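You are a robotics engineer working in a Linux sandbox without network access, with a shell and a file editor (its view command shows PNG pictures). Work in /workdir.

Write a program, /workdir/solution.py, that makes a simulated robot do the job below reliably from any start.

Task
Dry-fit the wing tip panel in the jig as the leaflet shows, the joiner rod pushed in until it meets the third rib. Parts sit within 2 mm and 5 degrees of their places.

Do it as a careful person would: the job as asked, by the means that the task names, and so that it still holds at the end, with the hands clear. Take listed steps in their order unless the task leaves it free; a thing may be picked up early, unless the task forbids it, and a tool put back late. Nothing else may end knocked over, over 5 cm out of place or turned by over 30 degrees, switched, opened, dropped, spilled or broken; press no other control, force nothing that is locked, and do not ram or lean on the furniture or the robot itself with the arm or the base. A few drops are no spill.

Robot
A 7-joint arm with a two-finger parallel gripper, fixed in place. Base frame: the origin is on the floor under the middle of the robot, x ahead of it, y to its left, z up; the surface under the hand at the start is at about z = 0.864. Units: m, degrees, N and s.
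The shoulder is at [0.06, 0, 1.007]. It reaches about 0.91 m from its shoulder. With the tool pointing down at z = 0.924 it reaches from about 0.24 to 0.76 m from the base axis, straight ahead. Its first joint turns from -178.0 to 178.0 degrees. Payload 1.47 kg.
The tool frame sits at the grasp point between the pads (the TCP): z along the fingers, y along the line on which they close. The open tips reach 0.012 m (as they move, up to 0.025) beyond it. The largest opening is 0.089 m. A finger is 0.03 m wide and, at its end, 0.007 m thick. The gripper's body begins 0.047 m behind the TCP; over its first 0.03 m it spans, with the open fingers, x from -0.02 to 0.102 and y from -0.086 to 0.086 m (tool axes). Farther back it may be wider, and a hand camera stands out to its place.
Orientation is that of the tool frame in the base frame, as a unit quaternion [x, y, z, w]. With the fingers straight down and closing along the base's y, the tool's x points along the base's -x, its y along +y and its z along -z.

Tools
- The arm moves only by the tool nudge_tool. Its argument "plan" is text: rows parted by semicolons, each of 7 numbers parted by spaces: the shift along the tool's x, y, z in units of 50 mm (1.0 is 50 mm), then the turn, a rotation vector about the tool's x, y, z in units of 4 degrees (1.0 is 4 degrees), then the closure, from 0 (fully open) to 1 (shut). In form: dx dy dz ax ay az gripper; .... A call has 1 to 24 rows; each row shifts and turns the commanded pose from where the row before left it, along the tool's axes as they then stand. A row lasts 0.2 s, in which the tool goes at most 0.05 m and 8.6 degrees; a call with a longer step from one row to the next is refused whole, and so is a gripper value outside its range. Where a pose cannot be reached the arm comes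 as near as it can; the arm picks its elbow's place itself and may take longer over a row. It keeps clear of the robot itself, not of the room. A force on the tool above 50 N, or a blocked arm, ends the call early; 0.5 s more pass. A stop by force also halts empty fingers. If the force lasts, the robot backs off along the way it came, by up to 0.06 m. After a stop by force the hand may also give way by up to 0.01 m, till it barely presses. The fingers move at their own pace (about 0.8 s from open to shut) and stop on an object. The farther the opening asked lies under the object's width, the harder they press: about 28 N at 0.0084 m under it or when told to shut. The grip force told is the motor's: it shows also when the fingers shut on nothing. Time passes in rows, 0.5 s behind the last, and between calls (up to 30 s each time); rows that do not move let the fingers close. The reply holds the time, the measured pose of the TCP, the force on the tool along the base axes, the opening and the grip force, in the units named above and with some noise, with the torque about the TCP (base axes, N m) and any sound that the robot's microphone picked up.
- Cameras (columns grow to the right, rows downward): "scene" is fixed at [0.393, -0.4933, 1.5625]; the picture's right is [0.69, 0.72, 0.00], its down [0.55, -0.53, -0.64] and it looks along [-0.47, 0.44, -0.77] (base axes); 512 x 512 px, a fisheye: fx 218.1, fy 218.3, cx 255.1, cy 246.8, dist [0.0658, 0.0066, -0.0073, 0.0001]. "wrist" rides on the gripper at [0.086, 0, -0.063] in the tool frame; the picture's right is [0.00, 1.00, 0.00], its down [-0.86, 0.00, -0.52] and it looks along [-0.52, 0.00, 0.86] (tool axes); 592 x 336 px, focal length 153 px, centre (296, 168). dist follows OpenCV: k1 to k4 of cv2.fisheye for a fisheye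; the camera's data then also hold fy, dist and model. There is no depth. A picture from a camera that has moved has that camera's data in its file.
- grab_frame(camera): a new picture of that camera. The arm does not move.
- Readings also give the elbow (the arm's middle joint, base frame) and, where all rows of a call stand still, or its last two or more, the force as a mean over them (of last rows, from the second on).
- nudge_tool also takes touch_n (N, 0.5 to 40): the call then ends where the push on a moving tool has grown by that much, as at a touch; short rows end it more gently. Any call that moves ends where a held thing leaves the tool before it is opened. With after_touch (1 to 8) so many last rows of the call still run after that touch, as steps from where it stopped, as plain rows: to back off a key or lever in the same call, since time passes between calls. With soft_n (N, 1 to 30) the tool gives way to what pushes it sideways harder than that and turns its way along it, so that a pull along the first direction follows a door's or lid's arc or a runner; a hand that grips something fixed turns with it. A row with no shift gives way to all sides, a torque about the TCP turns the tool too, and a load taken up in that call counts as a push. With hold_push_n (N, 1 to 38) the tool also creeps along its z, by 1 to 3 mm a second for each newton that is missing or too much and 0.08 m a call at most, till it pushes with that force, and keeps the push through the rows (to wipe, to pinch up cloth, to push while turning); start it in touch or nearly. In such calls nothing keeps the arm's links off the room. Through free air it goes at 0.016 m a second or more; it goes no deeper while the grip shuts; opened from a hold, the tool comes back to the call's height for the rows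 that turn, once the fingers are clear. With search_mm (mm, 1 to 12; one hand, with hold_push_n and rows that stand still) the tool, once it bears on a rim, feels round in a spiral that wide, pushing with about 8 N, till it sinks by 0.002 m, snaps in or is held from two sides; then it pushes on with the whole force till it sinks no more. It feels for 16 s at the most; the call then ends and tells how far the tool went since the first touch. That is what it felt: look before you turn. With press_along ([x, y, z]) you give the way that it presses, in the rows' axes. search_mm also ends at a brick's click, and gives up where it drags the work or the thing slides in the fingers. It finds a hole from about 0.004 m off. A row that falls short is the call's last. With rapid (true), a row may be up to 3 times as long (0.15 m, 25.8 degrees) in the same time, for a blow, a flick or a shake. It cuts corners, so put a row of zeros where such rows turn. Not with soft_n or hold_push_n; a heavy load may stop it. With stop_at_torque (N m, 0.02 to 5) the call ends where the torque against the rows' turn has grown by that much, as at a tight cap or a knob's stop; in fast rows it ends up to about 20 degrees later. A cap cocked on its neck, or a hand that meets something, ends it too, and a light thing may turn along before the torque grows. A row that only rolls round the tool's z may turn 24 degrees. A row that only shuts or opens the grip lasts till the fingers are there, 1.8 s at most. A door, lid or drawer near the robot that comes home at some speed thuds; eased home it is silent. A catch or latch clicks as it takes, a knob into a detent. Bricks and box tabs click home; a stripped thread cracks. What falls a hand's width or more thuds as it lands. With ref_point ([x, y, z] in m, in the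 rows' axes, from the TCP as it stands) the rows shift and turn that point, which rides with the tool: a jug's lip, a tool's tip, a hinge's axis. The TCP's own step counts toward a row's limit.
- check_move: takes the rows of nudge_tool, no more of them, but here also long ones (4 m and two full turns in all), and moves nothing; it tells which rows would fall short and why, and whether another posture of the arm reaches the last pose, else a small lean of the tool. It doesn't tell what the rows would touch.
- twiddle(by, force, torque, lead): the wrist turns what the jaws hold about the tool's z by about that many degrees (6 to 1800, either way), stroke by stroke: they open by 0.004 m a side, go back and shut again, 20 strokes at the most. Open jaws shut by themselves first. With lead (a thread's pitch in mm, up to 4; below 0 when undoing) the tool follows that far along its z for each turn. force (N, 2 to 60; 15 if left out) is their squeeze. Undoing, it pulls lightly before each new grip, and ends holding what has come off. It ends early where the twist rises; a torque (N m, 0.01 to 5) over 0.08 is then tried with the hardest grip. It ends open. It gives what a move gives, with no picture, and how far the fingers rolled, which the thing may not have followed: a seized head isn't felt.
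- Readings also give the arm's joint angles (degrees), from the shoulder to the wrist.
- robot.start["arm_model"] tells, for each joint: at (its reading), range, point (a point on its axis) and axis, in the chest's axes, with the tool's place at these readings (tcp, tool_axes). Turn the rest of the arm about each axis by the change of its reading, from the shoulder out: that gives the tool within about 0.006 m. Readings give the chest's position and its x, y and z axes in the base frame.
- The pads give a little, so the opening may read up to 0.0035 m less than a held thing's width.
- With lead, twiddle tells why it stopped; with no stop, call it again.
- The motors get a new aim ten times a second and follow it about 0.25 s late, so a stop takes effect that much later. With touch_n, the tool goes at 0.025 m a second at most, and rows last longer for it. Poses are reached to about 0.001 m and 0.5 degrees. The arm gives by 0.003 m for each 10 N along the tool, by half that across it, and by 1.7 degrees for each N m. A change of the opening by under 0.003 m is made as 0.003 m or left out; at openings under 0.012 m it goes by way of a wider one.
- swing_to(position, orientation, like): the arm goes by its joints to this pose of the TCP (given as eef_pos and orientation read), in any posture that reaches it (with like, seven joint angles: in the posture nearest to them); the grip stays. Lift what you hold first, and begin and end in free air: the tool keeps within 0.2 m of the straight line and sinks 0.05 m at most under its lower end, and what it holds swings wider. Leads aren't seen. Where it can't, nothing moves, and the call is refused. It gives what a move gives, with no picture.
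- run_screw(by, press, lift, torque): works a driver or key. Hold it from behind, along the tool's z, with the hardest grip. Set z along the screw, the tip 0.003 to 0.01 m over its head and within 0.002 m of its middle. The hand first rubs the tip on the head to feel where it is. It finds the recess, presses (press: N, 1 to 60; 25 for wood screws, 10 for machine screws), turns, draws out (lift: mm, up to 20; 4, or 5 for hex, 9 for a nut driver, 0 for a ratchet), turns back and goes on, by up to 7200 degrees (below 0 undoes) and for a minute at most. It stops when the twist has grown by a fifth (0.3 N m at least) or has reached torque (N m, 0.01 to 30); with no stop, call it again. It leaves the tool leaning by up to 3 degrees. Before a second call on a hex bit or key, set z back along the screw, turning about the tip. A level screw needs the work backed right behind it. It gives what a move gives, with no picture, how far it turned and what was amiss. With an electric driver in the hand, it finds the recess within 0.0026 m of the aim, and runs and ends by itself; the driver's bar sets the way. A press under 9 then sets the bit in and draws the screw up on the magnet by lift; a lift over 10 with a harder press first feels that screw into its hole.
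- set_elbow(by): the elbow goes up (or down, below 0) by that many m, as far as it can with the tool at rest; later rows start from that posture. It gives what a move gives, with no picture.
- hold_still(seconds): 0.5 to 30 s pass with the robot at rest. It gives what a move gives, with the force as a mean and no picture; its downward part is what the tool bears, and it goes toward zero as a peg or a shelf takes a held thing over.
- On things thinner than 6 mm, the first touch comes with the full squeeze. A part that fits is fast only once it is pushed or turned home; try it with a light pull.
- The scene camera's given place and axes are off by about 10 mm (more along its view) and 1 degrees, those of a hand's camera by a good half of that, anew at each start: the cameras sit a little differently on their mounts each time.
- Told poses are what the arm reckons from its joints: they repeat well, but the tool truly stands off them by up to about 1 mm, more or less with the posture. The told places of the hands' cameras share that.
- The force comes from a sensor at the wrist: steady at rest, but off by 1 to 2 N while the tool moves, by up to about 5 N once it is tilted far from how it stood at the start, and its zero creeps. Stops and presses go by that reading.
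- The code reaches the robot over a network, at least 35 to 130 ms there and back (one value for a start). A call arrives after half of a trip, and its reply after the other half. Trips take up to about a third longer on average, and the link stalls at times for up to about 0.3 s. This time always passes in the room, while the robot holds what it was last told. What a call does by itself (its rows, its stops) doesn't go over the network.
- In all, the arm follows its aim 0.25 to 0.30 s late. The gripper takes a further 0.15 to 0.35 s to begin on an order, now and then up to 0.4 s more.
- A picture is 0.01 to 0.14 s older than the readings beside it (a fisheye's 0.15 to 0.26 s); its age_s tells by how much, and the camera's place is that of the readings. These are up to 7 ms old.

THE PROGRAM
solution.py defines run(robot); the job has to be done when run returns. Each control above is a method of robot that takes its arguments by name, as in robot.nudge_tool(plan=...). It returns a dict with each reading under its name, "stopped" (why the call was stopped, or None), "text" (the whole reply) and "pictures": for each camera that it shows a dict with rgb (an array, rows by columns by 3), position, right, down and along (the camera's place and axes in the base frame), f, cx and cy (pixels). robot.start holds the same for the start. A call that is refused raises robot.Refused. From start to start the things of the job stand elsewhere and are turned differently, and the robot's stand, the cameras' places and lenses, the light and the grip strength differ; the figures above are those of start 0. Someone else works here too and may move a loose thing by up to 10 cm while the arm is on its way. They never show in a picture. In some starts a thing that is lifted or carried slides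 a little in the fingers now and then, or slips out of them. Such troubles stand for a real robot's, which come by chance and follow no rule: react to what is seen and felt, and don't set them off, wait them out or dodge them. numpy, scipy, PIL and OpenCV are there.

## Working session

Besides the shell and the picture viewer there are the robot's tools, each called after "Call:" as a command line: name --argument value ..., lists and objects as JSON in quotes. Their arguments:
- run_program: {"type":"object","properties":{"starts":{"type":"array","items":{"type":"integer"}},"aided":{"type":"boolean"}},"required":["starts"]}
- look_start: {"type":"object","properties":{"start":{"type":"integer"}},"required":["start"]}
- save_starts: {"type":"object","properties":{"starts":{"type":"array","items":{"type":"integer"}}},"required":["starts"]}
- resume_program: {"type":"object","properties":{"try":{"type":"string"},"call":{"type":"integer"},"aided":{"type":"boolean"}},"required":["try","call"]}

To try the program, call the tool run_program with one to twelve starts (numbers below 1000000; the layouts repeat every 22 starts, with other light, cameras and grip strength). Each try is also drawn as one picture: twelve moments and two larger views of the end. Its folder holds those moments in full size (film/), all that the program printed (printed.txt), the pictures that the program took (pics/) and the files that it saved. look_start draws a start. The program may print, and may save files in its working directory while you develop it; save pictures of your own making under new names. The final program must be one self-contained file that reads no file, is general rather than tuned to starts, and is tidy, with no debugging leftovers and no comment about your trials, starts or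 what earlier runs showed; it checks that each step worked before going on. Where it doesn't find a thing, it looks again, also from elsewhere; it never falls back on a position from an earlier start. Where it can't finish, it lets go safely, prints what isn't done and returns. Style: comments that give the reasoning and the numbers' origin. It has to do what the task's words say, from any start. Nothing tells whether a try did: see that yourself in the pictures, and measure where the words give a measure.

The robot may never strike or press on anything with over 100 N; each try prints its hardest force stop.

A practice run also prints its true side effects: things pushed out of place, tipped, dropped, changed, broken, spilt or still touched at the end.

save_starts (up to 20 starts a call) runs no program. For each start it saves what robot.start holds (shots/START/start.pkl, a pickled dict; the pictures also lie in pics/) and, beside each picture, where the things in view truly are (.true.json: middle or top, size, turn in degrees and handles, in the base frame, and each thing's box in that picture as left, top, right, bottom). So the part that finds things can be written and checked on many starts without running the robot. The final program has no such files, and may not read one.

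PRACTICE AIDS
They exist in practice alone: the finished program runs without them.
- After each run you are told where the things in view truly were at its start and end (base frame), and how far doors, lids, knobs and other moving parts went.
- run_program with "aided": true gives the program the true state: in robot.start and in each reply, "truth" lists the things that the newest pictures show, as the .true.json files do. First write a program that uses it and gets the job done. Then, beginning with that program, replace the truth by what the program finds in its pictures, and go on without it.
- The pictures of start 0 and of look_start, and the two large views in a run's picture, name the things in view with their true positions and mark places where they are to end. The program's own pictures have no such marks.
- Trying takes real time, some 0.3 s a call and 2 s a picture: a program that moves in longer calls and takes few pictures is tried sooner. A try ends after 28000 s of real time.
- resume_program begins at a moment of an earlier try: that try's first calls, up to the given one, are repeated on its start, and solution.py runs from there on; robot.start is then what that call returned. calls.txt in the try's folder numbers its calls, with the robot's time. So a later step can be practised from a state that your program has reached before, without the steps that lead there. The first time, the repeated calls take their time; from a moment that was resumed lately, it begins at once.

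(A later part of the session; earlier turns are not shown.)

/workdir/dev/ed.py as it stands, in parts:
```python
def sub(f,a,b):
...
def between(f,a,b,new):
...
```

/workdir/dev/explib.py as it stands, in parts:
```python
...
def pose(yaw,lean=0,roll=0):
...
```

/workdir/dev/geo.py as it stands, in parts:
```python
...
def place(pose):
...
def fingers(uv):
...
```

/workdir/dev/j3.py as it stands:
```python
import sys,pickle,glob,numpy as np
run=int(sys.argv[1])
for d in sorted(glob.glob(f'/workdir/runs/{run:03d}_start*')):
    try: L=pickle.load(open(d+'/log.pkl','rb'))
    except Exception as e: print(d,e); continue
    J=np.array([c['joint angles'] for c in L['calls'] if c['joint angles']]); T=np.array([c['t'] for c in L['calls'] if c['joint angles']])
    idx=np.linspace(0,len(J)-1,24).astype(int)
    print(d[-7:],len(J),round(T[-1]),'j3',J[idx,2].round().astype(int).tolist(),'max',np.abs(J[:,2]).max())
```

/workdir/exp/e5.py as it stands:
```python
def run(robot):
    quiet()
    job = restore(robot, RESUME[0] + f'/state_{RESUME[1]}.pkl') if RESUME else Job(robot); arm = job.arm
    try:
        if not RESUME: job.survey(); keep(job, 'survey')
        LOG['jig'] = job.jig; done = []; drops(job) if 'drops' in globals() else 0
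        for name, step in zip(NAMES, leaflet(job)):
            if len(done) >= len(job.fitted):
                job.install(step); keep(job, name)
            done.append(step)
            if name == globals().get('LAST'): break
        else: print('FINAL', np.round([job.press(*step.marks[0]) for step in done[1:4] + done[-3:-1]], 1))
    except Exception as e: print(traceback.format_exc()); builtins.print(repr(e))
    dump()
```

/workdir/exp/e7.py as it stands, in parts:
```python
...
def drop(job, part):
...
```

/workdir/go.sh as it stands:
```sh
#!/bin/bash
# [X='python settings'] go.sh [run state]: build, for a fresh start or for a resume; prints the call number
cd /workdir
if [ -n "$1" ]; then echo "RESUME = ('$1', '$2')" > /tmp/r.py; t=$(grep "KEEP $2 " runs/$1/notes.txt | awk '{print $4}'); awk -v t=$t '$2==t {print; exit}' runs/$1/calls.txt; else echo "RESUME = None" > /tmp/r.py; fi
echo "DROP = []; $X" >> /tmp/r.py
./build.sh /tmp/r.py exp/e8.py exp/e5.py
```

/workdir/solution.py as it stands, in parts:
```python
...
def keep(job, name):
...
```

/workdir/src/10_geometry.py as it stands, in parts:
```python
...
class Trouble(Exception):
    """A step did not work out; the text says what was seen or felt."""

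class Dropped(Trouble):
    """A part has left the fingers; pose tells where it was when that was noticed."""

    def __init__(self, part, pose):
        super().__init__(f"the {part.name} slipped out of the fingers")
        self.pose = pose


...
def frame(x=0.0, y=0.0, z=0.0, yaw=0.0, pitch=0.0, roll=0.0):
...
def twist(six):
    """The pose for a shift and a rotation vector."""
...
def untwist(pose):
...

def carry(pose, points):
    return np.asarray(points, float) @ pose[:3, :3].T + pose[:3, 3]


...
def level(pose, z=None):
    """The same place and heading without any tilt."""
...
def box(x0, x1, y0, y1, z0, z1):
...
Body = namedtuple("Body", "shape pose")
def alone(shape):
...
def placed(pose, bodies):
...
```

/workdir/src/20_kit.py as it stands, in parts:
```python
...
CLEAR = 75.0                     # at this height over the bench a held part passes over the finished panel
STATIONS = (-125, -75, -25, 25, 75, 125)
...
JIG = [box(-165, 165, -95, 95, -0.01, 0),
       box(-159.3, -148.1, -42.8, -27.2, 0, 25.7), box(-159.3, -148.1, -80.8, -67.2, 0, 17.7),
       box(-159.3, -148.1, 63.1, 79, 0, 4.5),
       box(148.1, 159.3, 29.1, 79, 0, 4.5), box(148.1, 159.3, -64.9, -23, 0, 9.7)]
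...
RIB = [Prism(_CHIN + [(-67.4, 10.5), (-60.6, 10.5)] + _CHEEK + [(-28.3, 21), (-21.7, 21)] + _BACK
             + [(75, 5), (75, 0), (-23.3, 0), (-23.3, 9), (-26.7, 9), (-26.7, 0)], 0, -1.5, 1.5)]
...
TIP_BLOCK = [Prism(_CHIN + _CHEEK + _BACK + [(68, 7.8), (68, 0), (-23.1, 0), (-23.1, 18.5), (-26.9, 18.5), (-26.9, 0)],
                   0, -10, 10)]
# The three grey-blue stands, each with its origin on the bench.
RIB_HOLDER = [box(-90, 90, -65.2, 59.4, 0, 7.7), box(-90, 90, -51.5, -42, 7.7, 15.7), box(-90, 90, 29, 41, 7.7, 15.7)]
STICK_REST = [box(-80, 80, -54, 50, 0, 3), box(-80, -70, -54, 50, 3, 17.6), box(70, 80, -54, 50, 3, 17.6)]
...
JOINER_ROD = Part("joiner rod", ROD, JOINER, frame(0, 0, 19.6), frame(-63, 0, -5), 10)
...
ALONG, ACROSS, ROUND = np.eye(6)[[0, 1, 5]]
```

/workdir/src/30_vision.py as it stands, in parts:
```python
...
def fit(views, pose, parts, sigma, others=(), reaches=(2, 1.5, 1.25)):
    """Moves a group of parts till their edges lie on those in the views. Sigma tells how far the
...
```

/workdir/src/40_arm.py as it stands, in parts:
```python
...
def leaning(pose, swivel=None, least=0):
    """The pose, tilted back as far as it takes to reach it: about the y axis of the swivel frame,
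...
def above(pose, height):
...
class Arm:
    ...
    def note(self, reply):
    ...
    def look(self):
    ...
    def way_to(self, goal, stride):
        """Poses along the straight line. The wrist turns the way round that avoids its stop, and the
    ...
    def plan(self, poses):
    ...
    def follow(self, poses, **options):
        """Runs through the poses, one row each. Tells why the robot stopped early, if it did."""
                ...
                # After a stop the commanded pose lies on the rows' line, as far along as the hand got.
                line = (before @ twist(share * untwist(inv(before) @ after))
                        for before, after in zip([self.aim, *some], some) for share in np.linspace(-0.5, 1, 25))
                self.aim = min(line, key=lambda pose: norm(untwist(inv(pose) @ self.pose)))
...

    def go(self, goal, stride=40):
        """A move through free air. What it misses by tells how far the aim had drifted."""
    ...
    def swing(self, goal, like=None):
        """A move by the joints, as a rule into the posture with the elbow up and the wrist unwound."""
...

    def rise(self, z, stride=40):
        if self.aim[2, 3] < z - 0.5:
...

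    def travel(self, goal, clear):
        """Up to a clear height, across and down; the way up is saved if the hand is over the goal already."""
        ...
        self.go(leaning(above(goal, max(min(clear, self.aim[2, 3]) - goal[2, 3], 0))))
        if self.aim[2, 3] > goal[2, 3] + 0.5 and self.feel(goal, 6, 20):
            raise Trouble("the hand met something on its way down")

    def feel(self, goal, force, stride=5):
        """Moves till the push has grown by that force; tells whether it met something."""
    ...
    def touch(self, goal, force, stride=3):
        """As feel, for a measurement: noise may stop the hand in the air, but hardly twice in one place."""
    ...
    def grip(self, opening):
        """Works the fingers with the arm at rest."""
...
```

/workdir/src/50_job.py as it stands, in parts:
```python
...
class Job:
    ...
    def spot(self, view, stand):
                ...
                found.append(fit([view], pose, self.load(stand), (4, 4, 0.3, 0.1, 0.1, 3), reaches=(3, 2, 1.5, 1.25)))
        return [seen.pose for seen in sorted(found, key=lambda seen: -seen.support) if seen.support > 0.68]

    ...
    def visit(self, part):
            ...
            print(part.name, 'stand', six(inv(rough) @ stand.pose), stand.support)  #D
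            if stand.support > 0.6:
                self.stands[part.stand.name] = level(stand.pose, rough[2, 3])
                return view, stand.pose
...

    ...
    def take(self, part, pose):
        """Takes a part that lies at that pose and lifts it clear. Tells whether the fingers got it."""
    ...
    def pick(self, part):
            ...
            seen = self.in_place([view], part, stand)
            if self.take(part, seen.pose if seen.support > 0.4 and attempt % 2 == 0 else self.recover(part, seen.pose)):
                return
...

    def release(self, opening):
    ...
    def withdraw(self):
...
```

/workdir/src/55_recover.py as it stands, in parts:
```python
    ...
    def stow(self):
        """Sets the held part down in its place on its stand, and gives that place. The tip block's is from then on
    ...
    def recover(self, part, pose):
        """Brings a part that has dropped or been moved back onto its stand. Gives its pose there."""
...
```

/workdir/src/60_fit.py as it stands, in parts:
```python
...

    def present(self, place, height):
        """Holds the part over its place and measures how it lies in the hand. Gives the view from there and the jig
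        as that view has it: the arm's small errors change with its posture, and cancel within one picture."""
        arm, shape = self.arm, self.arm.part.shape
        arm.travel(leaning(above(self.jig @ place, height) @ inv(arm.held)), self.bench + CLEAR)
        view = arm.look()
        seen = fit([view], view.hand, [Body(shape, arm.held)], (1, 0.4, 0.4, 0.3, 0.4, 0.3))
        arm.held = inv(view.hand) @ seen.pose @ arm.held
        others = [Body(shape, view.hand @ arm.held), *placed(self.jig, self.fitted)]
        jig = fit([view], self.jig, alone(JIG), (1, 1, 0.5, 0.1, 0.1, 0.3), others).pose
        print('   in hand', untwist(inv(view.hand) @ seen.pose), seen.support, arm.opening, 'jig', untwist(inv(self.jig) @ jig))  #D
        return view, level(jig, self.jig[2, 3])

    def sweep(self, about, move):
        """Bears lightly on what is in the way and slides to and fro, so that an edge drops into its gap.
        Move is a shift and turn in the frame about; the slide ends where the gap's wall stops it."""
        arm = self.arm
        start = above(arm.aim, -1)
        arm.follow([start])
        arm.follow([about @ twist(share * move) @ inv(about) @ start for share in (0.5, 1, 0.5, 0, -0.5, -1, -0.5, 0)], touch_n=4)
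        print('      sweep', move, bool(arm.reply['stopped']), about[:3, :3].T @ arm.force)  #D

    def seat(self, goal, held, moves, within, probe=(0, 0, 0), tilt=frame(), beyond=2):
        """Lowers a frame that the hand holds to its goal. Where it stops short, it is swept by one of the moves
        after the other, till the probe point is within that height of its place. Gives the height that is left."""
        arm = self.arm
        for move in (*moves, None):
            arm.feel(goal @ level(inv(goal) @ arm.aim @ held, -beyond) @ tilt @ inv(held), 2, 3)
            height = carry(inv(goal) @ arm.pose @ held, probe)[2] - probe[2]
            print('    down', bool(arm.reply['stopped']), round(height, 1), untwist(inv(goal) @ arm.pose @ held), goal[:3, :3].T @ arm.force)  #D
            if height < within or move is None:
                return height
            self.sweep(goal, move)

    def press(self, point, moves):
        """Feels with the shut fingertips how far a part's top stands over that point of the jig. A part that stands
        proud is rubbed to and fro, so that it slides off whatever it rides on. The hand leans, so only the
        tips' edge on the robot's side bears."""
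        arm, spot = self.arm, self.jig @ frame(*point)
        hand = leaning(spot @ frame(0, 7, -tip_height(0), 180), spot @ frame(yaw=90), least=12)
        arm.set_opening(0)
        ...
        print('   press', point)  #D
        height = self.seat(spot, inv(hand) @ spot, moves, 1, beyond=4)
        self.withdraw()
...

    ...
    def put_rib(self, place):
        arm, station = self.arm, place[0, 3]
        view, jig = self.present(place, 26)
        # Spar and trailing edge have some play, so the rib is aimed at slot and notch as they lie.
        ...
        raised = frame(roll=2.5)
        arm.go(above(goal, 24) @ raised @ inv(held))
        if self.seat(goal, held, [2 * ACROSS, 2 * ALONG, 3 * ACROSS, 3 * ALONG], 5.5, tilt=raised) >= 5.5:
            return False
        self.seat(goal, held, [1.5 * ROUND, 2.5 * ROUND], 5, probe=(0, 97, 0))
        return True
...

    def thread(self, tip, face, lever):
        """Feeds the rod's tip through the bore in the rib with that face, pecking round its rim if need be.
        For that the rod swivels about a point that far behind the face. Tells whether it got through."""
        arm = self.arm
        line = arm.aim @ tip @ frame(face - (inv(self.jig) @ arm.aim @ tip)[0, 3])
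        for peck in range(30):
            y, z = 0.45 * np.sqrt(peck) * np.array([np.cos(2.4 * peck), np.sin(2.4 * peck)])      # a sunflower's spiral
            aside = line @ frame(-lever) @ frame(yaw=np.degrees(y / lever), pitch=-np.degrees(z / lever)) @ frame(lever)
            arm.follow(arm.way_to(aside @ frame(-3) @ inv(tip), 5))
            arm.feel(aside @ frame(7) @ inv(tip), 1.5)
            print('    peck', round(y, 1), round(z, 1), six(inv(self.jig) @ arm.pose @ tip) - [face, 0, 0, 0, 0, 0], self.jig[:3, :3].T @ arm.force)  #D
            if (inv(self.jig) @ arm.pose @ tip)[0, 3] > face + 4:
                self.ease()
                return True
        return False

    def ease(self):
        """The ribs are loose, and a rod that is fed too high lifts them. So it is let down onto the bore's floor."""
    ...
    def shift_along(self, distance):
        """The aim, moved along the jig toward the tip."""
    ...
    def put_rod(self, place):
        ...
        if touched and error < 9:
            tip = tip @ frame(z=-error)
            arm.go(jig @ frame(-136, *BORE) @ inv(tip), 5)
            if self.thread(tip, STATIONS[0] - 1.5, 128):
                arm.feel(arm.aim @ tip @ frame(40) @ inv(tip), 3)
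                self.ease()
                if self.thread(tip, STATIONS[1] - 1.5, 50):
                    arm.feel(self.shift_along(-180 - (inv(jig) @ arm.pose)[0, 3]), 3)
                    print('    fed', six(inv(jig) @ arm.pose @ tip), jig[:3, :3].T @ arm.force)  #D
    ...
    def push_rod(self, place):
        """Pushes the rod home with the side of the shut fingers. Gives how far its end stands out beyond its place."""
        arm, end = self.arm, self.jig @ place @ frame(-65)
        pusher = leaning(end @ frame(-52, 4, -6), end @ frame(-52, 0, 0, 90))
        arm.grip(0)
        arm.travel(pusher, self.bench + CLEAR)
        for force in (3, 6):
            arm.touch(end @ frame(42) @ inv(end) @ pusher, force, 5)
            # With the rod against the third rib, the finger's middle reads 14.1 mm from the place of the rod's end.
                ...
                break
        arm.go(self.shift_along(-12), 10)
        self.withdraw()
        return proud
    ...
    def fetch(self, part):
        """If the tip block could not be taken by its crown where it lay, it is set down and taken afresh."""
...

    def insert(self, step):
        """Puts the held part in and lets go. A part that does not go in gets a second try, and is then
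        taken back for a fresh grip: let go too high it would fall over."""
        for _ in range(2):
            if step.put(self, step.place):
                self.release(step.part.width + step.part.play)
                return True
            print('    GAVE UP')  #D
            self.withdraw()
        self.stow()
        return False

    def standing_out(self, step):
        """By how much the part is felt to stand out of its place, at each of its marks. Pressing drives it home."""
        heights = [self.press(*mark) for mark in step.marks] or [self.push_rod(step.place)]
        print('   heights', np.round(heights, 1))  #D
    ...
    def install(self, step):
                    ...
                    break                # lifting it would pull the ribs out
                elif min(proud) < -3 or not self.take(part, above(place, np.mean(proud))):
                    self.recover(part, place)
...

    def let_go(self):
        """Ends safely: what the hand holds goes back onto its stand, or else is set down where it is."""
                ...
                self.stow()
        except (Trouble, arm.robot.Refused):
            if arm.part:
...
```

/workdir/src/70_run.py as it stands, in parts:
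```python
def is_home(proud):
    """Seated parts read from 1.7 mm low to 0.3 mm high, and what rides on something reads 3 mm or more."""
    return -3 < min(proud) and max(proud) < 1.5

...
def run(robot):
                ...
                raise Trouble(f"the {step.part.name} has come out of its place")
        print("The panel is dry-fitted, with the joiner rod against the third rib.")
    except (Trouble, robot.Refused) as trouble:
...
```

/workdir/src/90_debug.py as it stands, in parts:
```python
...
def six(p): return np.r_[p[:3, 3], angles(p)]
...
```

```bash
cd /workdir && cp -r src old/src_035 && cat > /tmp/e1.py <<'E'
exec(open('/workdir/dev/ed.py').read())
G,K,A,J,R,F,U=['src/'+n for n in '10_geometry.py 20_kit.py 40_arm.py 50_job.py 55_recover.py 60_fit.py 70_run.py'.split()]
sub(G,'class Dropped(Trouble):','class Dropped(Exception):')
sub(G,'''def carry(pose, points):''','''def between(start, end, share):
    return start @ twist(share * untwist(inv(start) @ end))


def carry(pose, points):''')
sub(K,'box(-90, 90, -65.2, 59.4, 0, 7.7), box(-90, 90, -51.5, -42, 7.7, 15.7), box(-90, 90, 29, 41, 7.7, 15.7)','box(-90, 90, -64.6, 59.4, 0, 7.7), box(-90, 90, -51, -39, 7.7, 16), box(-90, 90, 29, 41, 7.7, 16)')
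sub(A,'''                line = (before @ twist(share * untwist(inv(before) @ after))
                        for before, after in zip([self.aim, *some], some) for share in np.linspace(-0.5, 1, 25))''','''                line = (between(*row, share) for row in zip([self.aim, *some], some) for share in np.linspace(-0.5, 1, 25))''')
sub(A,'''    def rise(self, z, stride=40):''','''    def lift_elbow(self):
        """The elbow drifts aside from move to move, which changes the arm's small errors and at last jams it.
        Where the upper arm has turned right over, only a swing well clear of the bench brings it back."""
        drift = abs(self.reply["joint angles"][2])
        if 12 < drift < 90:
            self.note(self.robot.set_elbow(by=0.2))
            print('   elbow', drift, self.reply["joint angles"][2], norm(untwist(inv(self.aim) @ self.pose)))  #D
        elif drift >= 90 and not self.part:
            aim = self.aim
            self.rise(aim[2, 3] + 100)
            with suppress(self.robot.Refused):
                self.swing(self.aim)
            self.go(aim)
            print('   elbow flipped', drift, self.reply["joint angles"][2])  #D

    def rise(self, z, stride=40):''')
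sub(A,'''        if self.aim[2, 3] > goal[2, 3] + 0.5 and self.feel(goal, 6, 20):''','''        self.lift_elbow()
        if self.aim[2, 3] > goal[2, 3] + 0.5 and self.feel(goal, 6, 20):''')
sub(J,'''        return [seen.pose for seen in sorted(''','''        print('   spotted', stand.name, np.round(sorted(seen.support for seen in found), 2))  #D
        return [seen.pose for seen in sorted(''')
sub(J,'''            if stand.support > 0.6:
''','''            # An emptied stand has few clear edges, so fewer will do if they lie where they were expected.
            if stand.support > (0.42 if norm(untwist(inv(rough) @ stand.pose)) < 4 else 0.6):
''')
sub(J,'seen.support > 0.4 and attempt % 2 == 0','seen.support > 0.28 and attempt % 2 == 0')
between(F,'    def present(','    def press(','''    def present(self, place, height):
        """Holds the part over its place and measures how it lies in the hand. Gives the view from there and the jig
        as that view has it: the arm's small errors change with its posture, and cancel within one picture."""
        arm, shape = self.arm, self.arm.part.shape
        # Only the tail's end tells how a rib or the block lies lengthwise, so that is held over the white plan.
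        tailed = shape in (RIB, TIP_BLOCK)
        arm.travel(leaning(above(self.jig @ frame(0, -25 * tailed) @ place, height) @ inv(arm.held)), self.bench + CLEAR)
        view, body = arm.look(), [Body(shape, arm.held)]
        rough = fit([view], view.hand, body, (4, 0, 0, 0, 0, 0), reaches=(7, 3)).pose if tailed else view.hand
        seen = fit([view], rough, body, (1, 0.4, 0.4, 0.3, 0.4, 0.3))
        arm.held = inv(view.hand) @ seen.pose @ arm.held
        others = [Body(shape, view.hand @ arm.held), *placed(self.jig, self.fitted)]
        jig = fit([view], self.jig, alone(JIG), (1, 1, 0.5, 0.1, 0.1, 0.3), others).pose
        print('   in hand', untwist(inv(view.hand) @ seen.pose), seen.support, arm.opening, 'jig', untwist(inv(self.jig) @ jig))  #D
        return view, level(jig, self.jig[2, 3])

    def sweep(self, about, move):
        """Bears lightly on what is in the way and slides to and fro, so that an edge drops into its gap. Move is a shift
        and turn in the frame about. The hand ends midway between the walls that it meets; tells whether it met two."""
        arm, start, walls = self.arm, above(self.arm.aim, -1), []
        arm.follow([start])
        for side in (1, -1, 1):
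            end = about @ twist(side * move) @ inv(about) @ start
            if arm.follow([between(arm.aim, end, share) for share in (0.25, 0.5, 0.75, 1)], touch_n=4):
                # A stop takes the downward push off as well.
                walls.append(arm.aim)
                start = above(start, -0.7)
                arm.follow([above(arm.aim, -0.7)])
            if len(walls) == 2 or (side < 0 and not walls):
                break
        ends = walls or [start]
        arm.follow([between(arm.aim, between(ends[0], ends[-1], 0.5), share) for share in (0.5, 1)])
        print('      sweep', move, [np.round(untwist(inv(about) @ wall @ inv(start) @ about) @ move / norm(move), 1) for wall in walls], about[:3, :3].T @ arm.force)  #D
        return len(walls) == 2

    def seat(self, goal, held, moves, within, probe=(0, 0, 0), tilt=frame(), beyond=2):
        """Lowers a frame that the hand holds to its goal. Where it stops short, it is swept by one of the moves
        after the other, till the probe point is within that height of its place. Gives the height that is left."""
        arm, force = self.arm, 2
        for move in (*moves, None):
            arm.feel(goal @ level(inv(goal) @ arm.aim @ held, -beyond) @ tilt @ inv(held), force, 3)
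            height = carry(inv(goal) @ arm.pose @ held, probe)[2] - probe[2]
            print('    down', bool(arm.reply['stopped']), round(height, 1), untwist(inv(goal) @ arm.pose @ held), goal[:3, :3].T @ arm.force)  #D
            if height < within or move is None:
                return height
            # Between two walls the part is in its gap, and a firmer push overcomes their friction.
            force = 4 if self.sweep(goal, move) else 2

''')
sub(F,"moves, 1, beyond=4)","moves, 1, beyond=5)")
sub(F,"view, jig = self.present(place, 26)","view, jig = self.present(place, 37)")
sub(F,'''        arm.go(above(goal, 24) @ raised @ inv(held))
        if self.seat(goal, held, [2 * ACROSS, 2 * ALONG, 3 * ACROSS, 3 * ALONG], 5.5, tilt=raised) >= 5.5:
            return False
''','''        arm.go(above(goal, 37) @ raised @ inv(held))
        height = self.seat(goal, held, [2.5 * ACROSS, 2 * ALONG, 2.5 * ACROSS, 3.5 * ALONG, 5 * ACROSS], 5.5, tilt=raised)
        if height >= 5.5:
            # A rib that has slid down in the fingers reads too high; but on the spar it is held from both sides.
            if not self.sweep(goal, 3 * ACROSS):
                return False
            held = above(held, 1 - height)
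''')
between(F,'    def thread(','    def ease(','''    def thread(self, tip, face, lever):
        """Feeds the rod's tip through the bore in the rib with that face, pecking round its rim if need be.
        For that the rod swivels about a point that far behind the face. Tells whether it got through."""
        arm = self.arm
        line = arm.aim @ tip @ frame(face - (inv(self.jig) @ arm.aim @ tip)[0, 3])
        for peck in range(30):
            y, z = 0.45 * np.sqrt(peck) * np.array([np.cos(2.4 * peck), np.sin(2.4 * peck)])      # a sunflower's spiral
            aside = line @ frame(-lever) @ frame(yaw=np.degrees(y / lever), pitch=-np.degrees(z / lever)) @ frame(lever)
            arm.follow(arm.way_to(aside @ frame(-3) @ inv(tip), 5))
            arm.touch(aside @ frame(7) @ inv(tip), 2, 5)
            print('    peck', round(y, 1), round(z, 1), six(inv(self.jig) @ arm.pose @ tip) - [face, 0, 0, 0, 0, 0], self.jig[:3, :3].T @ arm.force)  #D
            if (inv(self.jig) @ arm.pose @ tip)[0, 3] > face + 4:
                self.ease()
                return True
        return False

''')
sub(F,'''            tip = tip @ frame(z=-error)
''','''            # Between the pads the rod can only have slid or tipped along the fingers.
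            tip = frame(z=-error / arm.pose[2, 2]) @ tip
''')
sub(F,'''arm.feel(arm.aim @ tip @ frame(40) @ inv(tip), 3)''','''arm.touch(arm.aim @ tip @ frame(STATIONS[1] - 6 - (inv(jig) @ arm.aim @ tip)[0, 3]) @ inv(tip), 3, 5)''')
sub(F,'''arm.feel(self.shift_along(-180 - (inv(jig) @ arm.pose)[0, 3]), 3)''','''arm.touch(self.shift_along(-180 - (inv(jig) @ arm.pose)[0, 3]), 3, 5)''')
sub(F,'''        pusher = leaning(end @ frame(-52, 4, -6), end @ frame(-52, 0, 0, 90))''','''        # The fingers come down behind the end of a rod that has only just entered the second bore.
        pusher = leaning(end @ frame(-72, 4, -6), end @ frame(-72, 0, 0, 90))''')
sub(F,'''        for force in (3, 6):
            arm.touch(end @ frame(42) @ inv(end) @ pusher, force, 5)''','''        for force in (3, 6):
            arm.touch(end @ frame(62) @ inv(end) @ pusher, force, 5)''')
sub(F,"        arm.go(self.shift_along(-12), 10)\n","        arm.follow(arm.way_to(self.shift_along(-12), 6))\n")
between(F,'    def insert(','    def standing_out(','''    def insert(self, step):
        """Puts the held part in and lets go. A part that does not go in gets a second try, and is then
        taken back for a fresh grip: let go too high it would fall over."""
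        for _ in range(2):
            with suppress(Trouble):
                if step.put(self, step.place):
                    self.release(step.part.width + step.part.play)
                    return True
            print('    GAVE UP')  #D
            self.disturbed = True
            self.withdraw()
        self.stow()
        return False

''')
sub(F,"return -3 < min(proud)","return -3.5 < min(proud)")
sub(F,"elif min(proud) < -3 or","elif min(proud) <= -3.5 or")
sub(F,"except (Trouble, arm.robot.Refused):","except (Trouble, Dropped, arm.robot.Refused):")
E
python3 /tmp/e1.py && grep -n "disturbed" src/*.py
```

```text
Traceback (most recent call last):
  File "/tmp/e1.py", line 143, in <module>
    sub(F,"return -3 < min(proud)","return -3.5 < min(proud)")
    ~~~^^^^^^^^^^^^^^^^^^^^^^^^^^^^^^^^^^^^^^^^^^^^^^^^^^^^^^^
  File "<string>", line 2, in sub
AssertionError: ('/workdir/src/60_fit.py', 0, 'return -3 < min(proud)')
```

```bash
cd /workdir && cat > /tmp/e2.py <<'E'
exec(open('/workdir/dev/ed.py').read())
G,K,A,J,R,F,U=['src/'+n for n in '10_geometry.py 20_kit.py 40_arm.py 50_job.py 55_recover.py 60_fit.py 70_run.py'.split()]
sub(U,"return -3 < min(proud)","return -3.5 < min(proud)")
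sub(F,"except (Trouble, arm.robot.Refused):","except (Trouble, Dropped, arm.robot.Refused):")
between(F,'    def insert(','    def let_go(','''    def insert(self, step):
        """Puts the held part in and lets go; tells whether it went in. Let go too high, it would fall over."""
        try:
            seated = step.put(self, step.place)
        except Trouble:
            seated = False
        if seated:
            self.release(step.part.width + step.part.play)
        else:
            print('    GAVE UP')  #D
            self.withdraw()
        return seated

    def standing_out(self, step):
        """By how much the part is felt to stand out of its place, at each of its marks. Pressing drives it home."""
        heights = [self.press(*mark) for mark in step.marks] or [self.push_rod(step.place)]
        print('   heights', np.round(heights, 1))  #D
        return np.array(heights)

    def install(self, step):
        """Fetches a part, puts it in and feels whether it is home. One that is not is taken out and put in again.
        Tells whether it went in at the first go."""
        part, place, proud = step.part, self.jig @ step.place, None
        for attempt in range(9):
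            try:
                if self.arm.part:
                    # It did not go in. Every other time it is taken back for a fresh grip.
                    if attempt % 2 == 0:
                        self.stow()
                        self.fetch(part)
                elif proud is None:
                    self.fetch(part)
                elif part is JOINER_ROD and min(proud) > 0:
                    break                # lifting it would pull the ribs out
                elif min(proud) <= -3.5 or not self.take(part, above(place, np.mean(proud))):
                    self.recover(part, place)
                    self.fetch(part)
                proud = self.standing_out(step) if self.insert(step) else None
            except Dropped as drop:
                print('DROPPED', drop)  #D
                self.withdraw()
                self.recover(part, drop.pose)
                proud = None
            if proud is not None and is_home(proud):
                self.fitted.append(Body(part.shape, step.place))
                return attempt == 0
        raise Trouble(f"the {part.name} does not go into its place")

    def press_again(self, steps, marks=2):
        """Presses parts home once more, at so many of their marks."""
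        for step in steps:
            if not is_home([self.press(*mark) for mark in step.marks[:marks]]):
                raise Trouble(f"the {step.part.name} has come out of its place")

''')
between(U,'''            job.install(step)''','''        print("The panel''','''            if not job.install(step):
                # Pulling a part out again may lift the others. The spar lies under the ribs and goes down with them.
                job.press_again(done[1:])
            done.append(step)
        # Feeding the rod may have lifted the root end of the trailing edge, the bored ribs and the two sticks.
        job.press_again(done[1:4] + done[-3:-1], marks=1)
''')
sub('exp/e5.py','''                job.install(step); keep(job, name)''','''                if not job.install(step): print('PRESS AGAIN'); job.press_again(done[1:])
                keep(job, name)''')
sub('exp/e5.py',"""        else: print('FINAL', np.round([job.press(*step.marks[0]) for step in done[1:4] + done[-3:-1]], 1))""","""        else: job.press_again(done[1:4] + done[-3:-1], marks=1); print('FINAL'); builtins.print('finished')""")
E
python3 /tmp/e2.py && ./go.sh && python3 -m py_compile solution.py && cat build.sh
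```

```text
#!/bin/bash
# build.sh main.py : program parts + debug hooks + an experiment
cd /workdir; cat src/[1-7]*.py src/90_debug.py "$@" > solution.py; python3 -m py_compile solution.py
```

Call:
run_program --starts '[50,52,56,59,61,53]' --aided true

```text
start 50: the program ran to its end; ended at 798 s after 546 calls; force stops 0; side effects: none; picture: runs/036_start50/film.png
truly, at the start (base frame, m): slotted main spar middle [0.153, 0.453, 0.884], turned -38.0 degrees; notched trailing edge middle [0.174, 0.48, 0.886], turned -38.0 degrees; bored root rib middle [0.409, 0.267, 0.886], turned -48.0 degrees; bored root rib middle [0.353, 0.33, 0.886], turned -48.0 degrees; outer rib middle [0.334, 0.351, 0.886], turned -48.0 degrees; outer rib middle [0.371, 0.309, 0.886], turned -48.0 degrees; outer rib middle [0.39, 0.288, 0.886], turned -48.0 degrees; outer rib middle [0.427, 0.246, 0.886], turned -48.0 degrees; slotted tip block middle [0.032, 0.757, 0.877], turned 6.0 degrees; leading edge dowel middle [0.124, 0.416, 0.883], turned -38.0 degrees; square top spar middle [0.139, 0.434, 0.883], turned -38.0 degrees; carbon joiner rod middle [-0.068, 0.633, 0.884], turned -38.0 degrees; rib holder middle [0.379, 0.297, 0.872], turned -48.0 degrees; stick rest middle [0.152, 0.452, 0.873], turned -38.0 degrees; waxed paper carton middle [0.544, 0.573, 0.889], turned -51.0 degrees; wing panel leaflet middle [0.476, 0.717, 1.179], turned -45.0 degrees
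truly, at the end (base frame, m): slotted main spar middle [0.244, 0.569, 0.889], turned -45.0 degrees; notched trailing edge middle [0.32, 0.645, 0.884], turned -45.0 degrees; bored root rib middle [0.208, 0.639, 0.893], turned -45.0 degrees; bored root rib middle [0.173, 0.675, 0.893], turned -45.0 degrees; outer rib middle [0.244, 0.604, 0.893], turned -45.0 degrees; outer rib middle [0.279, 0.569, 0.893], turned -45.0 degrees; outer rib middle [0.315, 0.534, 0.893], turned -45.0 degrees; outer rib middle [0.35, 0.499, 0.893], turned -45.0 degrees; slotted tip block middle [0.357, 0.487, 0.893], turned -45.0 degrees; leading edge dowel middle [0.209, 0.549, 0.893], turned -45.0 degrees; square top spar middle [0.236, 0.577, 0.904], turned -45.0 degrees; carbon joiner rod middle [0.196, 0.65, 0.892], turned 135.0 degrees; stick rest middle [0.152, 0.452, 0.873], turned -38.0 degrees; joiner rest middle [-0.068, 0.633, 0.873], turned -38.0 degrees; wing panel leaflet middle [0.476, 0.717, 1.179], turned -45.0 degrees; waxed paper carton middle [0.544, 0.573, 0.889], turned -51.0 degrees
finished

start 52: the program ran to its end; ended at 887 s after 607 calls; force stops 0; side effects: none; picture: runs/036_start52/film.png
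truly, at the start (base frame, m): slotted main spar middle [0.132, 0.476, 0.884], turned -50.0 degrees; notched trailing edge middle [0.158, 0.498, 0.886], turned -50.0 degrees; bored root rib middle [0.397, 0.26, 0.886], turned -56.0 degrees; bored root rib middle [0.35, 0.329, 0.886], turned -56.0 degrees; outer rib middle [0.335, 0.352, 0.886], turned -56.0 degrees; outer rib middle [0.366, 0.306, 0.886], turned -56.0 degrees; outer rib middle [0.382, 0.283, 0.886], turned -56.0 degrees; outer rib middle [0.413, 0.236, 0.886], turned -56.0 degrees; slotted tip block middle [0.059, 0.777, 0.877], turned 130.0 degrees; leading edge dowel middle [0.096, 0.446, 0.883], turned -50.0 degrees; square top spar middle [0.113, 0.461, 0.883], turned -50.0 degrees; carbon joiner rod middle [-0.058, 0.635, 0.884], turned -32.0 degrees; rib holder middle [0.372, 0.293, 0.872], turned -56.0 degrees; waxed paper carton middle [0.544, 0.573, 0.889], turned -51.0 degrees; stick rest middle [0.13, 0.475, 0.873], turned -50.0 degrees
truly, at the end (base frame, m): slotted main spar middle [0.244, 0.569, 0.889], turned -45.0 degrees; notched trailing edge middle [0.319, 0.644, 0.884], turned -45.0 degrees; bored root rib middle [0.209, 0.64, 0.893], turned -45.0 degrees; bored root rib middle [0.173, 0.675, 0.893], turned -45.0 degrees; outer rib middle [0.244, 0.604, 0.893], turned -45.0 degrees; outer rib middle [0.279, 0.569, 0.893], turned -45.0 degrees; outer rib middle [0.315, 0.534, 0.893], turned -45.0 degrees; outer rib middle [0.35, 0.498, 0.893], turned -45.0 degrees; slotted tip block middle [0.356, 0.487, 0.893], turned -45.0 degrees; leading edge dowel middle [0.209, 0.55, 0.893], turned -45.0 degrees; square top spar middle [0.236, 0.577, 0.904], turned -45.0 degrees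; carbon joiner rod middle [0.196, 0.65, 0.892], turned 135.0 degrees; stick rest middle [0.13, 0.475, 0.873], turned -50.0 degrees; joiner rest middle [-0.058, 0.636, 0.873], turned -32.0 degrees; wing panel leaflet middle [0.476, 0.717, 1.179], turned -45.0 degrees; waxed paper carton middle [0.544, 0.573, 0.889], turned -51.0 degrees
finished

start 56: the program ran to its end; ended at 820 s after 555 calls; force stops 0; side effects: none; picture: runs/036_start56/film.png
truly, at the start (base frame, m): slotted main spar middle [0.295, 0.378, 0.884], turned -49.0 degrees; notched trailing edge middle [0.32, 0.401, 0.886], turned -49.0 degrees; bored root rib middle [0.561, 0.178, 0.886], turned -64.0 degrees; bored root rib middle [0.524, 0.253, 0.886], turned -64.0 degrees; outer rib middle [0.512, 0.278, 0.886], turned -64.0 degrees; outer rib middle [0.537, 0.228, 0.886], turned -64.0 degrees; outer rib middle [0.549, 0.203, 0.886], turned -64.0 degrees; outer rib middle [0.573, 0.152, 0.886], turned -64.0 degrees; slotted tip block middle [0.202, 0.717, 0.877], turned 163.0 degrees; leading edge dowel middle [0.259, 0.347, 0.883], turned -49.0 degrees; square top spar middle [0.277, 0.362, 0.883], turned -49.0 degrees; carbon joiner rod middle [0.095, 0.588, 0.884], turned -12.0 degrees; rib holder middle [0.54, 0.214, 0.872], turned -64.0 degrees
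truly, at the end (base frame, m): slotted main spar middle [0.385, 0.498, 0.889], turned -45.0 degrees; notched trailing edge middle [0.461, 0.574, 0.884], turned -45.0 degrees; bored root rib middle [0.35, 0.569, 0.893], turned -45.0 degrees; bored root rib middle [0.315, 0.604, 0.893], turned -45.0 degrees; outer rib middle [0.386, 0.533, 0.893], turned -45.0 degrees; outer rib middle [0.421, 0.498, 0.893], turned -45.0 degrees; outer rib middle [0.456, 0.463, 0.893], turned -45.0 degrees; outer rib middle [0.491, 0.428, 0.893], turned -45.0 degrees; slotted tip block middle [0.498, 0.416, 0.893], turned -45.0 degrees; leading edge dowel middle [0.35, 0.478, 0.893], turned -45.0 degrees; square top spar middle [0.377, 0.507, 0.904], turned -45.0 degrees; carbon joiner rod middle [0.338, 0.58, 0.892], turned 135.0 degrees; stick rest middle [0.293, 0.377, 0.873], turned -49.0 degrees; joiner rest middle [0.096, 0.589, 0.873], turned -12.0 degrees; wing panel leaflet middle [0.619, 0.638, 1.179], turned -45.0 degrees; waxed paper carton middle [0.686, 0.502, 0.889], turned -51.0 degrees
truly, parts that move: upper right workbench drawer slides from 0 (shut) to 300 (open) mm: 0 at the start, 0 to 0 on the way, 0 at the end
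finished

start 59: the program ran to its end; ended at 1017 s after 655 calls; force stops 0; side effects: none; picture: runs/036_start59/film.png
truly, at the start (base frame, m): slotted main spar middle [0.237, 0.378, 0.884], turned -44.0 degrees; notched trailing edge middle [0.261, 0.402, 0.886], turned -44.0 degrees; bored root rib middle [0.515, 0.133, 0.886], turned -61.0 degrees; bored root rib middle [0.474, 0.207, 0.886], turned -61.0 degrees; outer rib middle [0.461, 0.231, 0.886], turned -61.0 degrees; outer rib middle [0.488, 0.182, 0.886], turned -61.0 degrees; outer rib middle [0.502, 0.158, 0.886], turned -61.0 degrees; outer rib middle [0.529, 0.109, 0.886], turned -61.0 degrees; slotted tip block middle [0.174, 0.71, 0.877], turned -123.0 degrees; leading edge dowel middle [0.204, 0.344, 0.883], turned -44.0 degrees; square top spar middle [0.221, 0.361, 0.883], turned -44.0 degrees; rib holder middle [0.493, 0.169, 0.872], turned -61.0 degrees; stick rest middle [0.236, 0.376, 0.873], turned -44.0 degrees; wing panel leaflet middle [0.578, 0.616, 1.179], turned -45.0 degrees; waxed paper carton middle [0.65, 0.467, 0.889], turned -51.0 degrees
truly, at the end (base frame, m): slotted main spar middle [0.35, 0.463, 0.889], turned -45.0 degrees; notched trailing edge middle [0.426, 0.539, 0.884], turned -45.0 degrees; bored root rib middle [0.315, 0.534, 0.893], turned -45.0 degrees; bored root rib middle [0.28, 0.569, 0.893], turned -45.0 degrees; outer rib middle [0.35, 0.498, 0.893], turned -45.0 degrees; outer rib middle [0.386, 0.463, 0.893], turned -45.0 degrees; outer rib middle [0.421, 0.428, 0.893], turned -45.0 degrees; outer rib middle [0.456, 0.393, 0.893], turned -45.0 degrees; slotted tip block middle [0.462, 0.382, 0.893], turned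 -45.0 degrees; leading edge dowel middle [0.315, 0.443, 0.893], turned -45.0 degrees; square top spar middle [0.343, 0.471, 0.904], turned -45.0 degrees; carbon joiner rod middle [0.302, 0.545, 0.892], turned 135.0 degrees; stick rest middle [0.237, 0.377, 0.873], turned -44.0 degrees; upper right workbench drawer middle [0.319, 0.434, 0.72], slid to 0.0 (shut 0.0, open 0.3); joiner rest middle [0.039, 0.62, 0.873], turned -20.0 degrees; wing panel leaflet middle [0.578, 0.616, 1.179], turned -45.0 degrees
truly, parts that move: upper right workbench drawer slides from 0 (shut) to 300 (open) mm: 0 at the start, 0 to 0 on the way, 0 at the end; lower right workbench drawer slides from 0 (shut) to 300 (open) mm: 0 at the start, 0 to 0 on the way, 0 at the end; upper left workbench drawer slides from 0 (shut) to 300 (open) mm: 0 at the start, 0 to 0 on the way, 0 at the end
finished

start 61: the program ran to its end; ended at 823 s after 552 calls; force stops 0; side effects: none; picture: runs/036_start61/film.png
truly, at the start (base frame, m): slotted main spar middle [0.175, 0.431, 0.884], turned -52.0 degrees; notched trailing edge middle [0.202, 0.452, 0.886], turned -52.0 degrees; bored root rib middle [0.522, 0.392, 0.886], turned -44.0 degrees; bored root rib middle [0.462, 0.451, 0.886], turned -44.0 degrees; outer rib middle [0.442, 0.471, 0.886], turned -44.0 degrees; outer rib middle [0.482, 0.432, 0.886], turned -44.0 degrees; outer rib middle [0.502, 0.412, 0.886], turned -44.0 degrees; outer rib middle [0.542, 0.373, 0.886], turned -44.0 degrees; slotted tip block middle [-0.084, 0.769, 0.877], turned 125.0 degrees; leading edge dowel middle [0.137, 0.402, 0.883], turned -52.0 degrees; square top spar middle [0.156, 0.416, 0.883], turned -52.0 degrees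; carbon joiner rod middle [0.02, 0.707, 0.884], turned -63.0 degrees; stick rest middle [0.173, 0.43, 0.873], turned -52.0 degrees
truly, at the end (base frame, m): slotted main spar middle [0.244, 0.569, 0.889], turned -45.0 degrees; notched trailing edge middle [0.319, 0.644, 0.884], turned -45.0 degrees; bored root rib middle [0.209, 0.64, 0.893], turned -45.0 degrees; bored root rib middle [0.173, 0.675, 0.893], turned -45.0 degrees; outer rib middle [0.244, 0.604, 0.893], turned -45.0 degrees; outer rib middle [0.279, 0.569, 0.893], turned -45.0 degrees; outer rib middle [0.315, 0.534, 0.893], turned -45.0 degrees; outer rib middle [0.35, 0.499, 0.893], turned -45.0 degrees; slotted tip block middle [0.356, 0.488, 0.893], turned -45.0 degrees; leading edge dowel middle [0.208, 0.55, 0.893], turned -45.0 degrees; square top spar middle [0.236, 0.577, 0.904], turned -45.0 degrees; carbon joiner rod middle [0.196, 0.651, 0.892], turned 135.0 degrees; joiner rest middle [0.021, 0.707, 0.873], turned -63.0 degrees; stick rest middle [0.173, 0.43, 0.873], turned -53.0 degrees; wing panel leaflet middle [0.476, 0.717, 1.179], turned -45.0 degrees; waxed paper carton middle [0.544, 0.573, 0.889], turned -51.0 degrees
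finished

start 53: the program ran to its end; ended at 783 s after 554 calls; force stops 0; side effects: none; picture: runs/036_start53/film.png
truly, at the start (base frame, m): slotted main spar middle [0.289, 0.392, 0.884], turned -52.0 degrees; notched trailing edge middle [0.315, 0.413, 0.886], turned -52.0 degrees; bored root rib middle [0.582, 0.19, 0.886], turned -27.0 degrees; bored root rib middle [0.507, 0.228, 0.886], turned -27.0 degrees; outer rib middle [0.482, 0.241, 0.886], turned -27.0 degrees; outer rib middle [0.532, 0.216, 0.886], turned -27.0 degrees; outer rib middle [0.557, 0.203, 0.886], turned -27.0 degrees; outer rib middle [0.607, 0.178, 0.886], turned -27.0 degrees; slotted tip block middle [0.066, 0.771, 0.877], turned -99.0 degrees; leading edge dowel middle [0.251, 0.363, 0.883], turned -52.0 degrees; square top spar middle [0.27, 0.377, 0.883], turned -52.0 degrees; carbon joiner rod middle [0.152, 0.631, 0.884], turned -59.0 degrees; stick rest middle [0.287, 0.391, 0.873], turned -52.0 degrees; joiner rest middle [0.153, 0.632, 0.873], turned -59.0 degrees; upper right workbench drawer middle [0.354, 0.47, 0.72], slid to 0.0 (shut 0.0, open 0.3); wing panel leaflet middle [0.617, 0.646, 1.179], turned -45.0 degrees
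truly, at the end (base frame, m): slotted main spar middle [0.385, 0.498, 0.889], turned -45.0 degrees; notched trailing edge middle [0.461, 0.574, 0.884], turned -45.0 degrees; bored root rib middle [0.35, 0.569, 0.893], turned -45.0 degrees; bored root rib middle [0.315, 0.604, 0.893], turned -45.0 degrees; outer rib middle [0.386, 0.534, 0.893], turned -45.0 degrees; outer rib middle [0.421, 0.499, 0.893], turned -45.0 degrees; outer rib middle [0.456, 0.463, 0.893], turned -45.0 degrees; outer rib middle [0.492, 0.428, 0.893], turned -45.0 degrees; slotted tip block middle [0.498, 0.417, 0.893], turned -44.0 degrees; leading edge dowel middle [0.35, 0.479, 0.893], turned -45.0 degrees; square top spar middle [0.379, 0.506, 0.904], turned -45.0 degrees; carbon joiner rod middle [0.338, 0.58, 0.892], turned 135.0 degrees; joiner rest middle [0.153, 0.632, 0.873], turned -58.0 degrees; stick rest middle [0.287, 0.391, 0.873], turned -52.0 degrees; upper right workbench drawer middle [0.354, 0.47, 0.72], slid to 0.0 (shut 0.0, open 0.3); wing panel leaflet middle [0.617, 0.646, 1.179], turned -45.0 degrees
truly, parts that move: upper right workbench drawer slides from 0 (shut) to 300 (open) mm: 0 at the start, 0 to 0 on the way, 0 at the end; lower right workbench drawer slides from 0 (shut) to 300 (open) mm: 0 at the start, 0 to 0 on the way, 0 at the end; upper left workbench drawer slides from 0 (shut) to 300 (open) mm: 0 at the start, 0 to 0 on the way, 0 at the end
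finished
```

```bash
cd /workdir; ls runs/036_start50 | head -30 | tr '\n' ' '; echo; python3 dev/j3.py 36 | cut -c1-170; cat > dev/sum.py <<'E'
# sum.py RUN: one line per start of what was out of the ordinary
import sys,glob,re,numpy as np
for d in sorted(glob.glob(f'/workdir/runs/{int(sys.argv[1]):03d}_start*')):
    L=open(d+'/notes.txt').read().split('\n'); out=[]; seg=[]
    for l in L:
        seg.append(l)
        if l.startswith('KEEP') or l.startswith('FINAL') or 'Traceback' in l:
            t='\n'.join(seg); seg=[]; name=l.split()[1] if l.startswith('KEEP') else l.split()[0]
            f=[f'{n}{t.count(k)}' for n,k in (('s','sweep'),('G','GAVE UP'),('D','DROPPED'),('L','look over'),('flip','flipped'),('P','PRESS AGAIN')) if k in t]
            if t.count('peck')>2: f.append(f"p{t.count('peck')}")
            if f or name=='Traceback': out.append(name+':'+','.join(f))
    H=[float(x) for l in L if 'heights' in l for x in re.findall(r'-?\d+\.\d*',l)]
    sp=[l for l in L if 'spotted' in l]; best=[max([float(x) for x in re.findall(r'\d\.\d*',l)] or [0]) for l in sp]
    print(d.split('_')[-1],' '.join(out),'| heights',min(H or [0]),max(H or [0]),'| spots',best)
E
python3 dev/sum.py 36; grep -h 'in hand' runs/036_start{52,61,59}/notes.txt | sed -E 's/ +/ /g; s/jig.*//' | awk '{print $3,$4}' | tr '\n' ' '
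```

```text
calls.txt film film.png log.pkl notes.txt pics printed.txt solution.py state_block.pkl state_cap.pkl state_edge.pkl state_nose.pkl state_rib1.pkl state_rib2.pkl state_rib3.pkl state_rib4.pkl state_rib5.pkl state_rib6.pkl state_rod.pkl state_spar.pkl state_survey.pkl 
start50 505 798 j3 [1, 15, 6, 9, 7, 20, 18, 10, 23, 24, 16, 31, 35, 38, 13, -2, 25, 22, 24, 22, 5, -14, 16, 21] max 43.8
start52 562 887 j3 [-2, 13, 11, 11, -13, 2, -2, 22, 17, 25, 37, 32, 35, 34, 35, 9, -12, 16, 6, 16, 8, -25, 13, 18] max 44.4
start53 510 783 j3 [2, 7, 6, 10, 0, 14, -5, 4, 2, 2, 17, 12, -12, 8, 24, 1, 11, 22, 18, 26, 5, -20, 12, 17] max 42.3
start56 507 820 j3 [-57, 6, 4, 9, 1, 16, 24, 3, 1, 15, -1, 7, 2, 25, -8, -33, -24, 6, 10, 11, 29, -8, 20, 25] max 56.7
start59 603 1016 j3 [0, 10, 26, 30, 22, 15, 19, 14, 12, 28, 26, 8, 4, 34, 40, 14, -15, 3, 18, 20, 24, -12, 19, 24] max 51.5
start61 506 823 j3 [0, 14, 9, 11, 10, 12, -14, 12, 3, 4, 23, 16, 10, 16, 8, 9, 17, 28, 32, 12, -17, -16, 14, 19] max 35.5
start50 edge:s1 rib4:s1 rib6:s1 cap:s2 | heights -1.3 0.2 | spots [0.78, 0.3, 0.8, 0.43, 0.42, 0.78, 0, 0.28, 0.85]
start52 spar:s1 rib1:s2 rib3:s2 rib4:s1 rib5:s1 rib6:s3 cap:s2 | heights -1.2 0.1 | spots [0.77, 0.22, 0.62, 0, 0, 0, 0.84, 0.47, 0.46, 0.98, 0, 0, 0.81]
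start53 spar:s1 edge:s1 rib1:s2 rib5:s1 rib6:s1 nose:s1 | heights -1.5 -0.0 | spots [0.77, 0.4, 0.81, 0.58, 0.58, 0.73, 1.0, 0, 0, 0.87]
start56 spar:s1 rib4:s1 rib6:s1 block:L1 cap:s2 | heights -1.4 -0.1 | spots [0.77, 0.25, 0.83, 0.51, 0.39, 0.91, 0.89, 0.73]
start59 spar:s1,D1,L3,P1 rib2:s1 rib3:s2 nose:s1 cap:s1 | heights -1.4 -0.0 | spots [0.77, 0.2, 0.74, 0.67, 0.65, 0.45, 0.99, 0, 0, 0.91]
start61 rib1:s1 rib2:s1 rib5:s1 cap:s1 | heights -1.7 -0.0 | spots [0.84, 0.22, 0.21, 0, 0, 0, 0, 0.72, 0.46, 0.43, 0.69, 0, 0, 0.74]
[ 0.17 [-0.06 -0.03 [-0.53 -0.17 [ 0.23 [ 0.3 [-0.02 -0.26 [ 0.15 [-0.15 -0.13 [ 0.23 [-0.04 0.2 [-0.43 -0.02 [ 0.12 [ 0.48 [ 0.09 [-0.41 0.19 [ 0.32 [ 0.19 [ 0.1 [ 0.53 [-0.3 -0.04 [ 0. [ 0.07 [-0.18 -0.12 [ 0.41 [-0.36 0.41 [-0.47 0.38 [ 0.03 [ 0.06 [ 0.16 [ 0.35 [ 0.34 [ 0.36 [-0.15 0.18 
```

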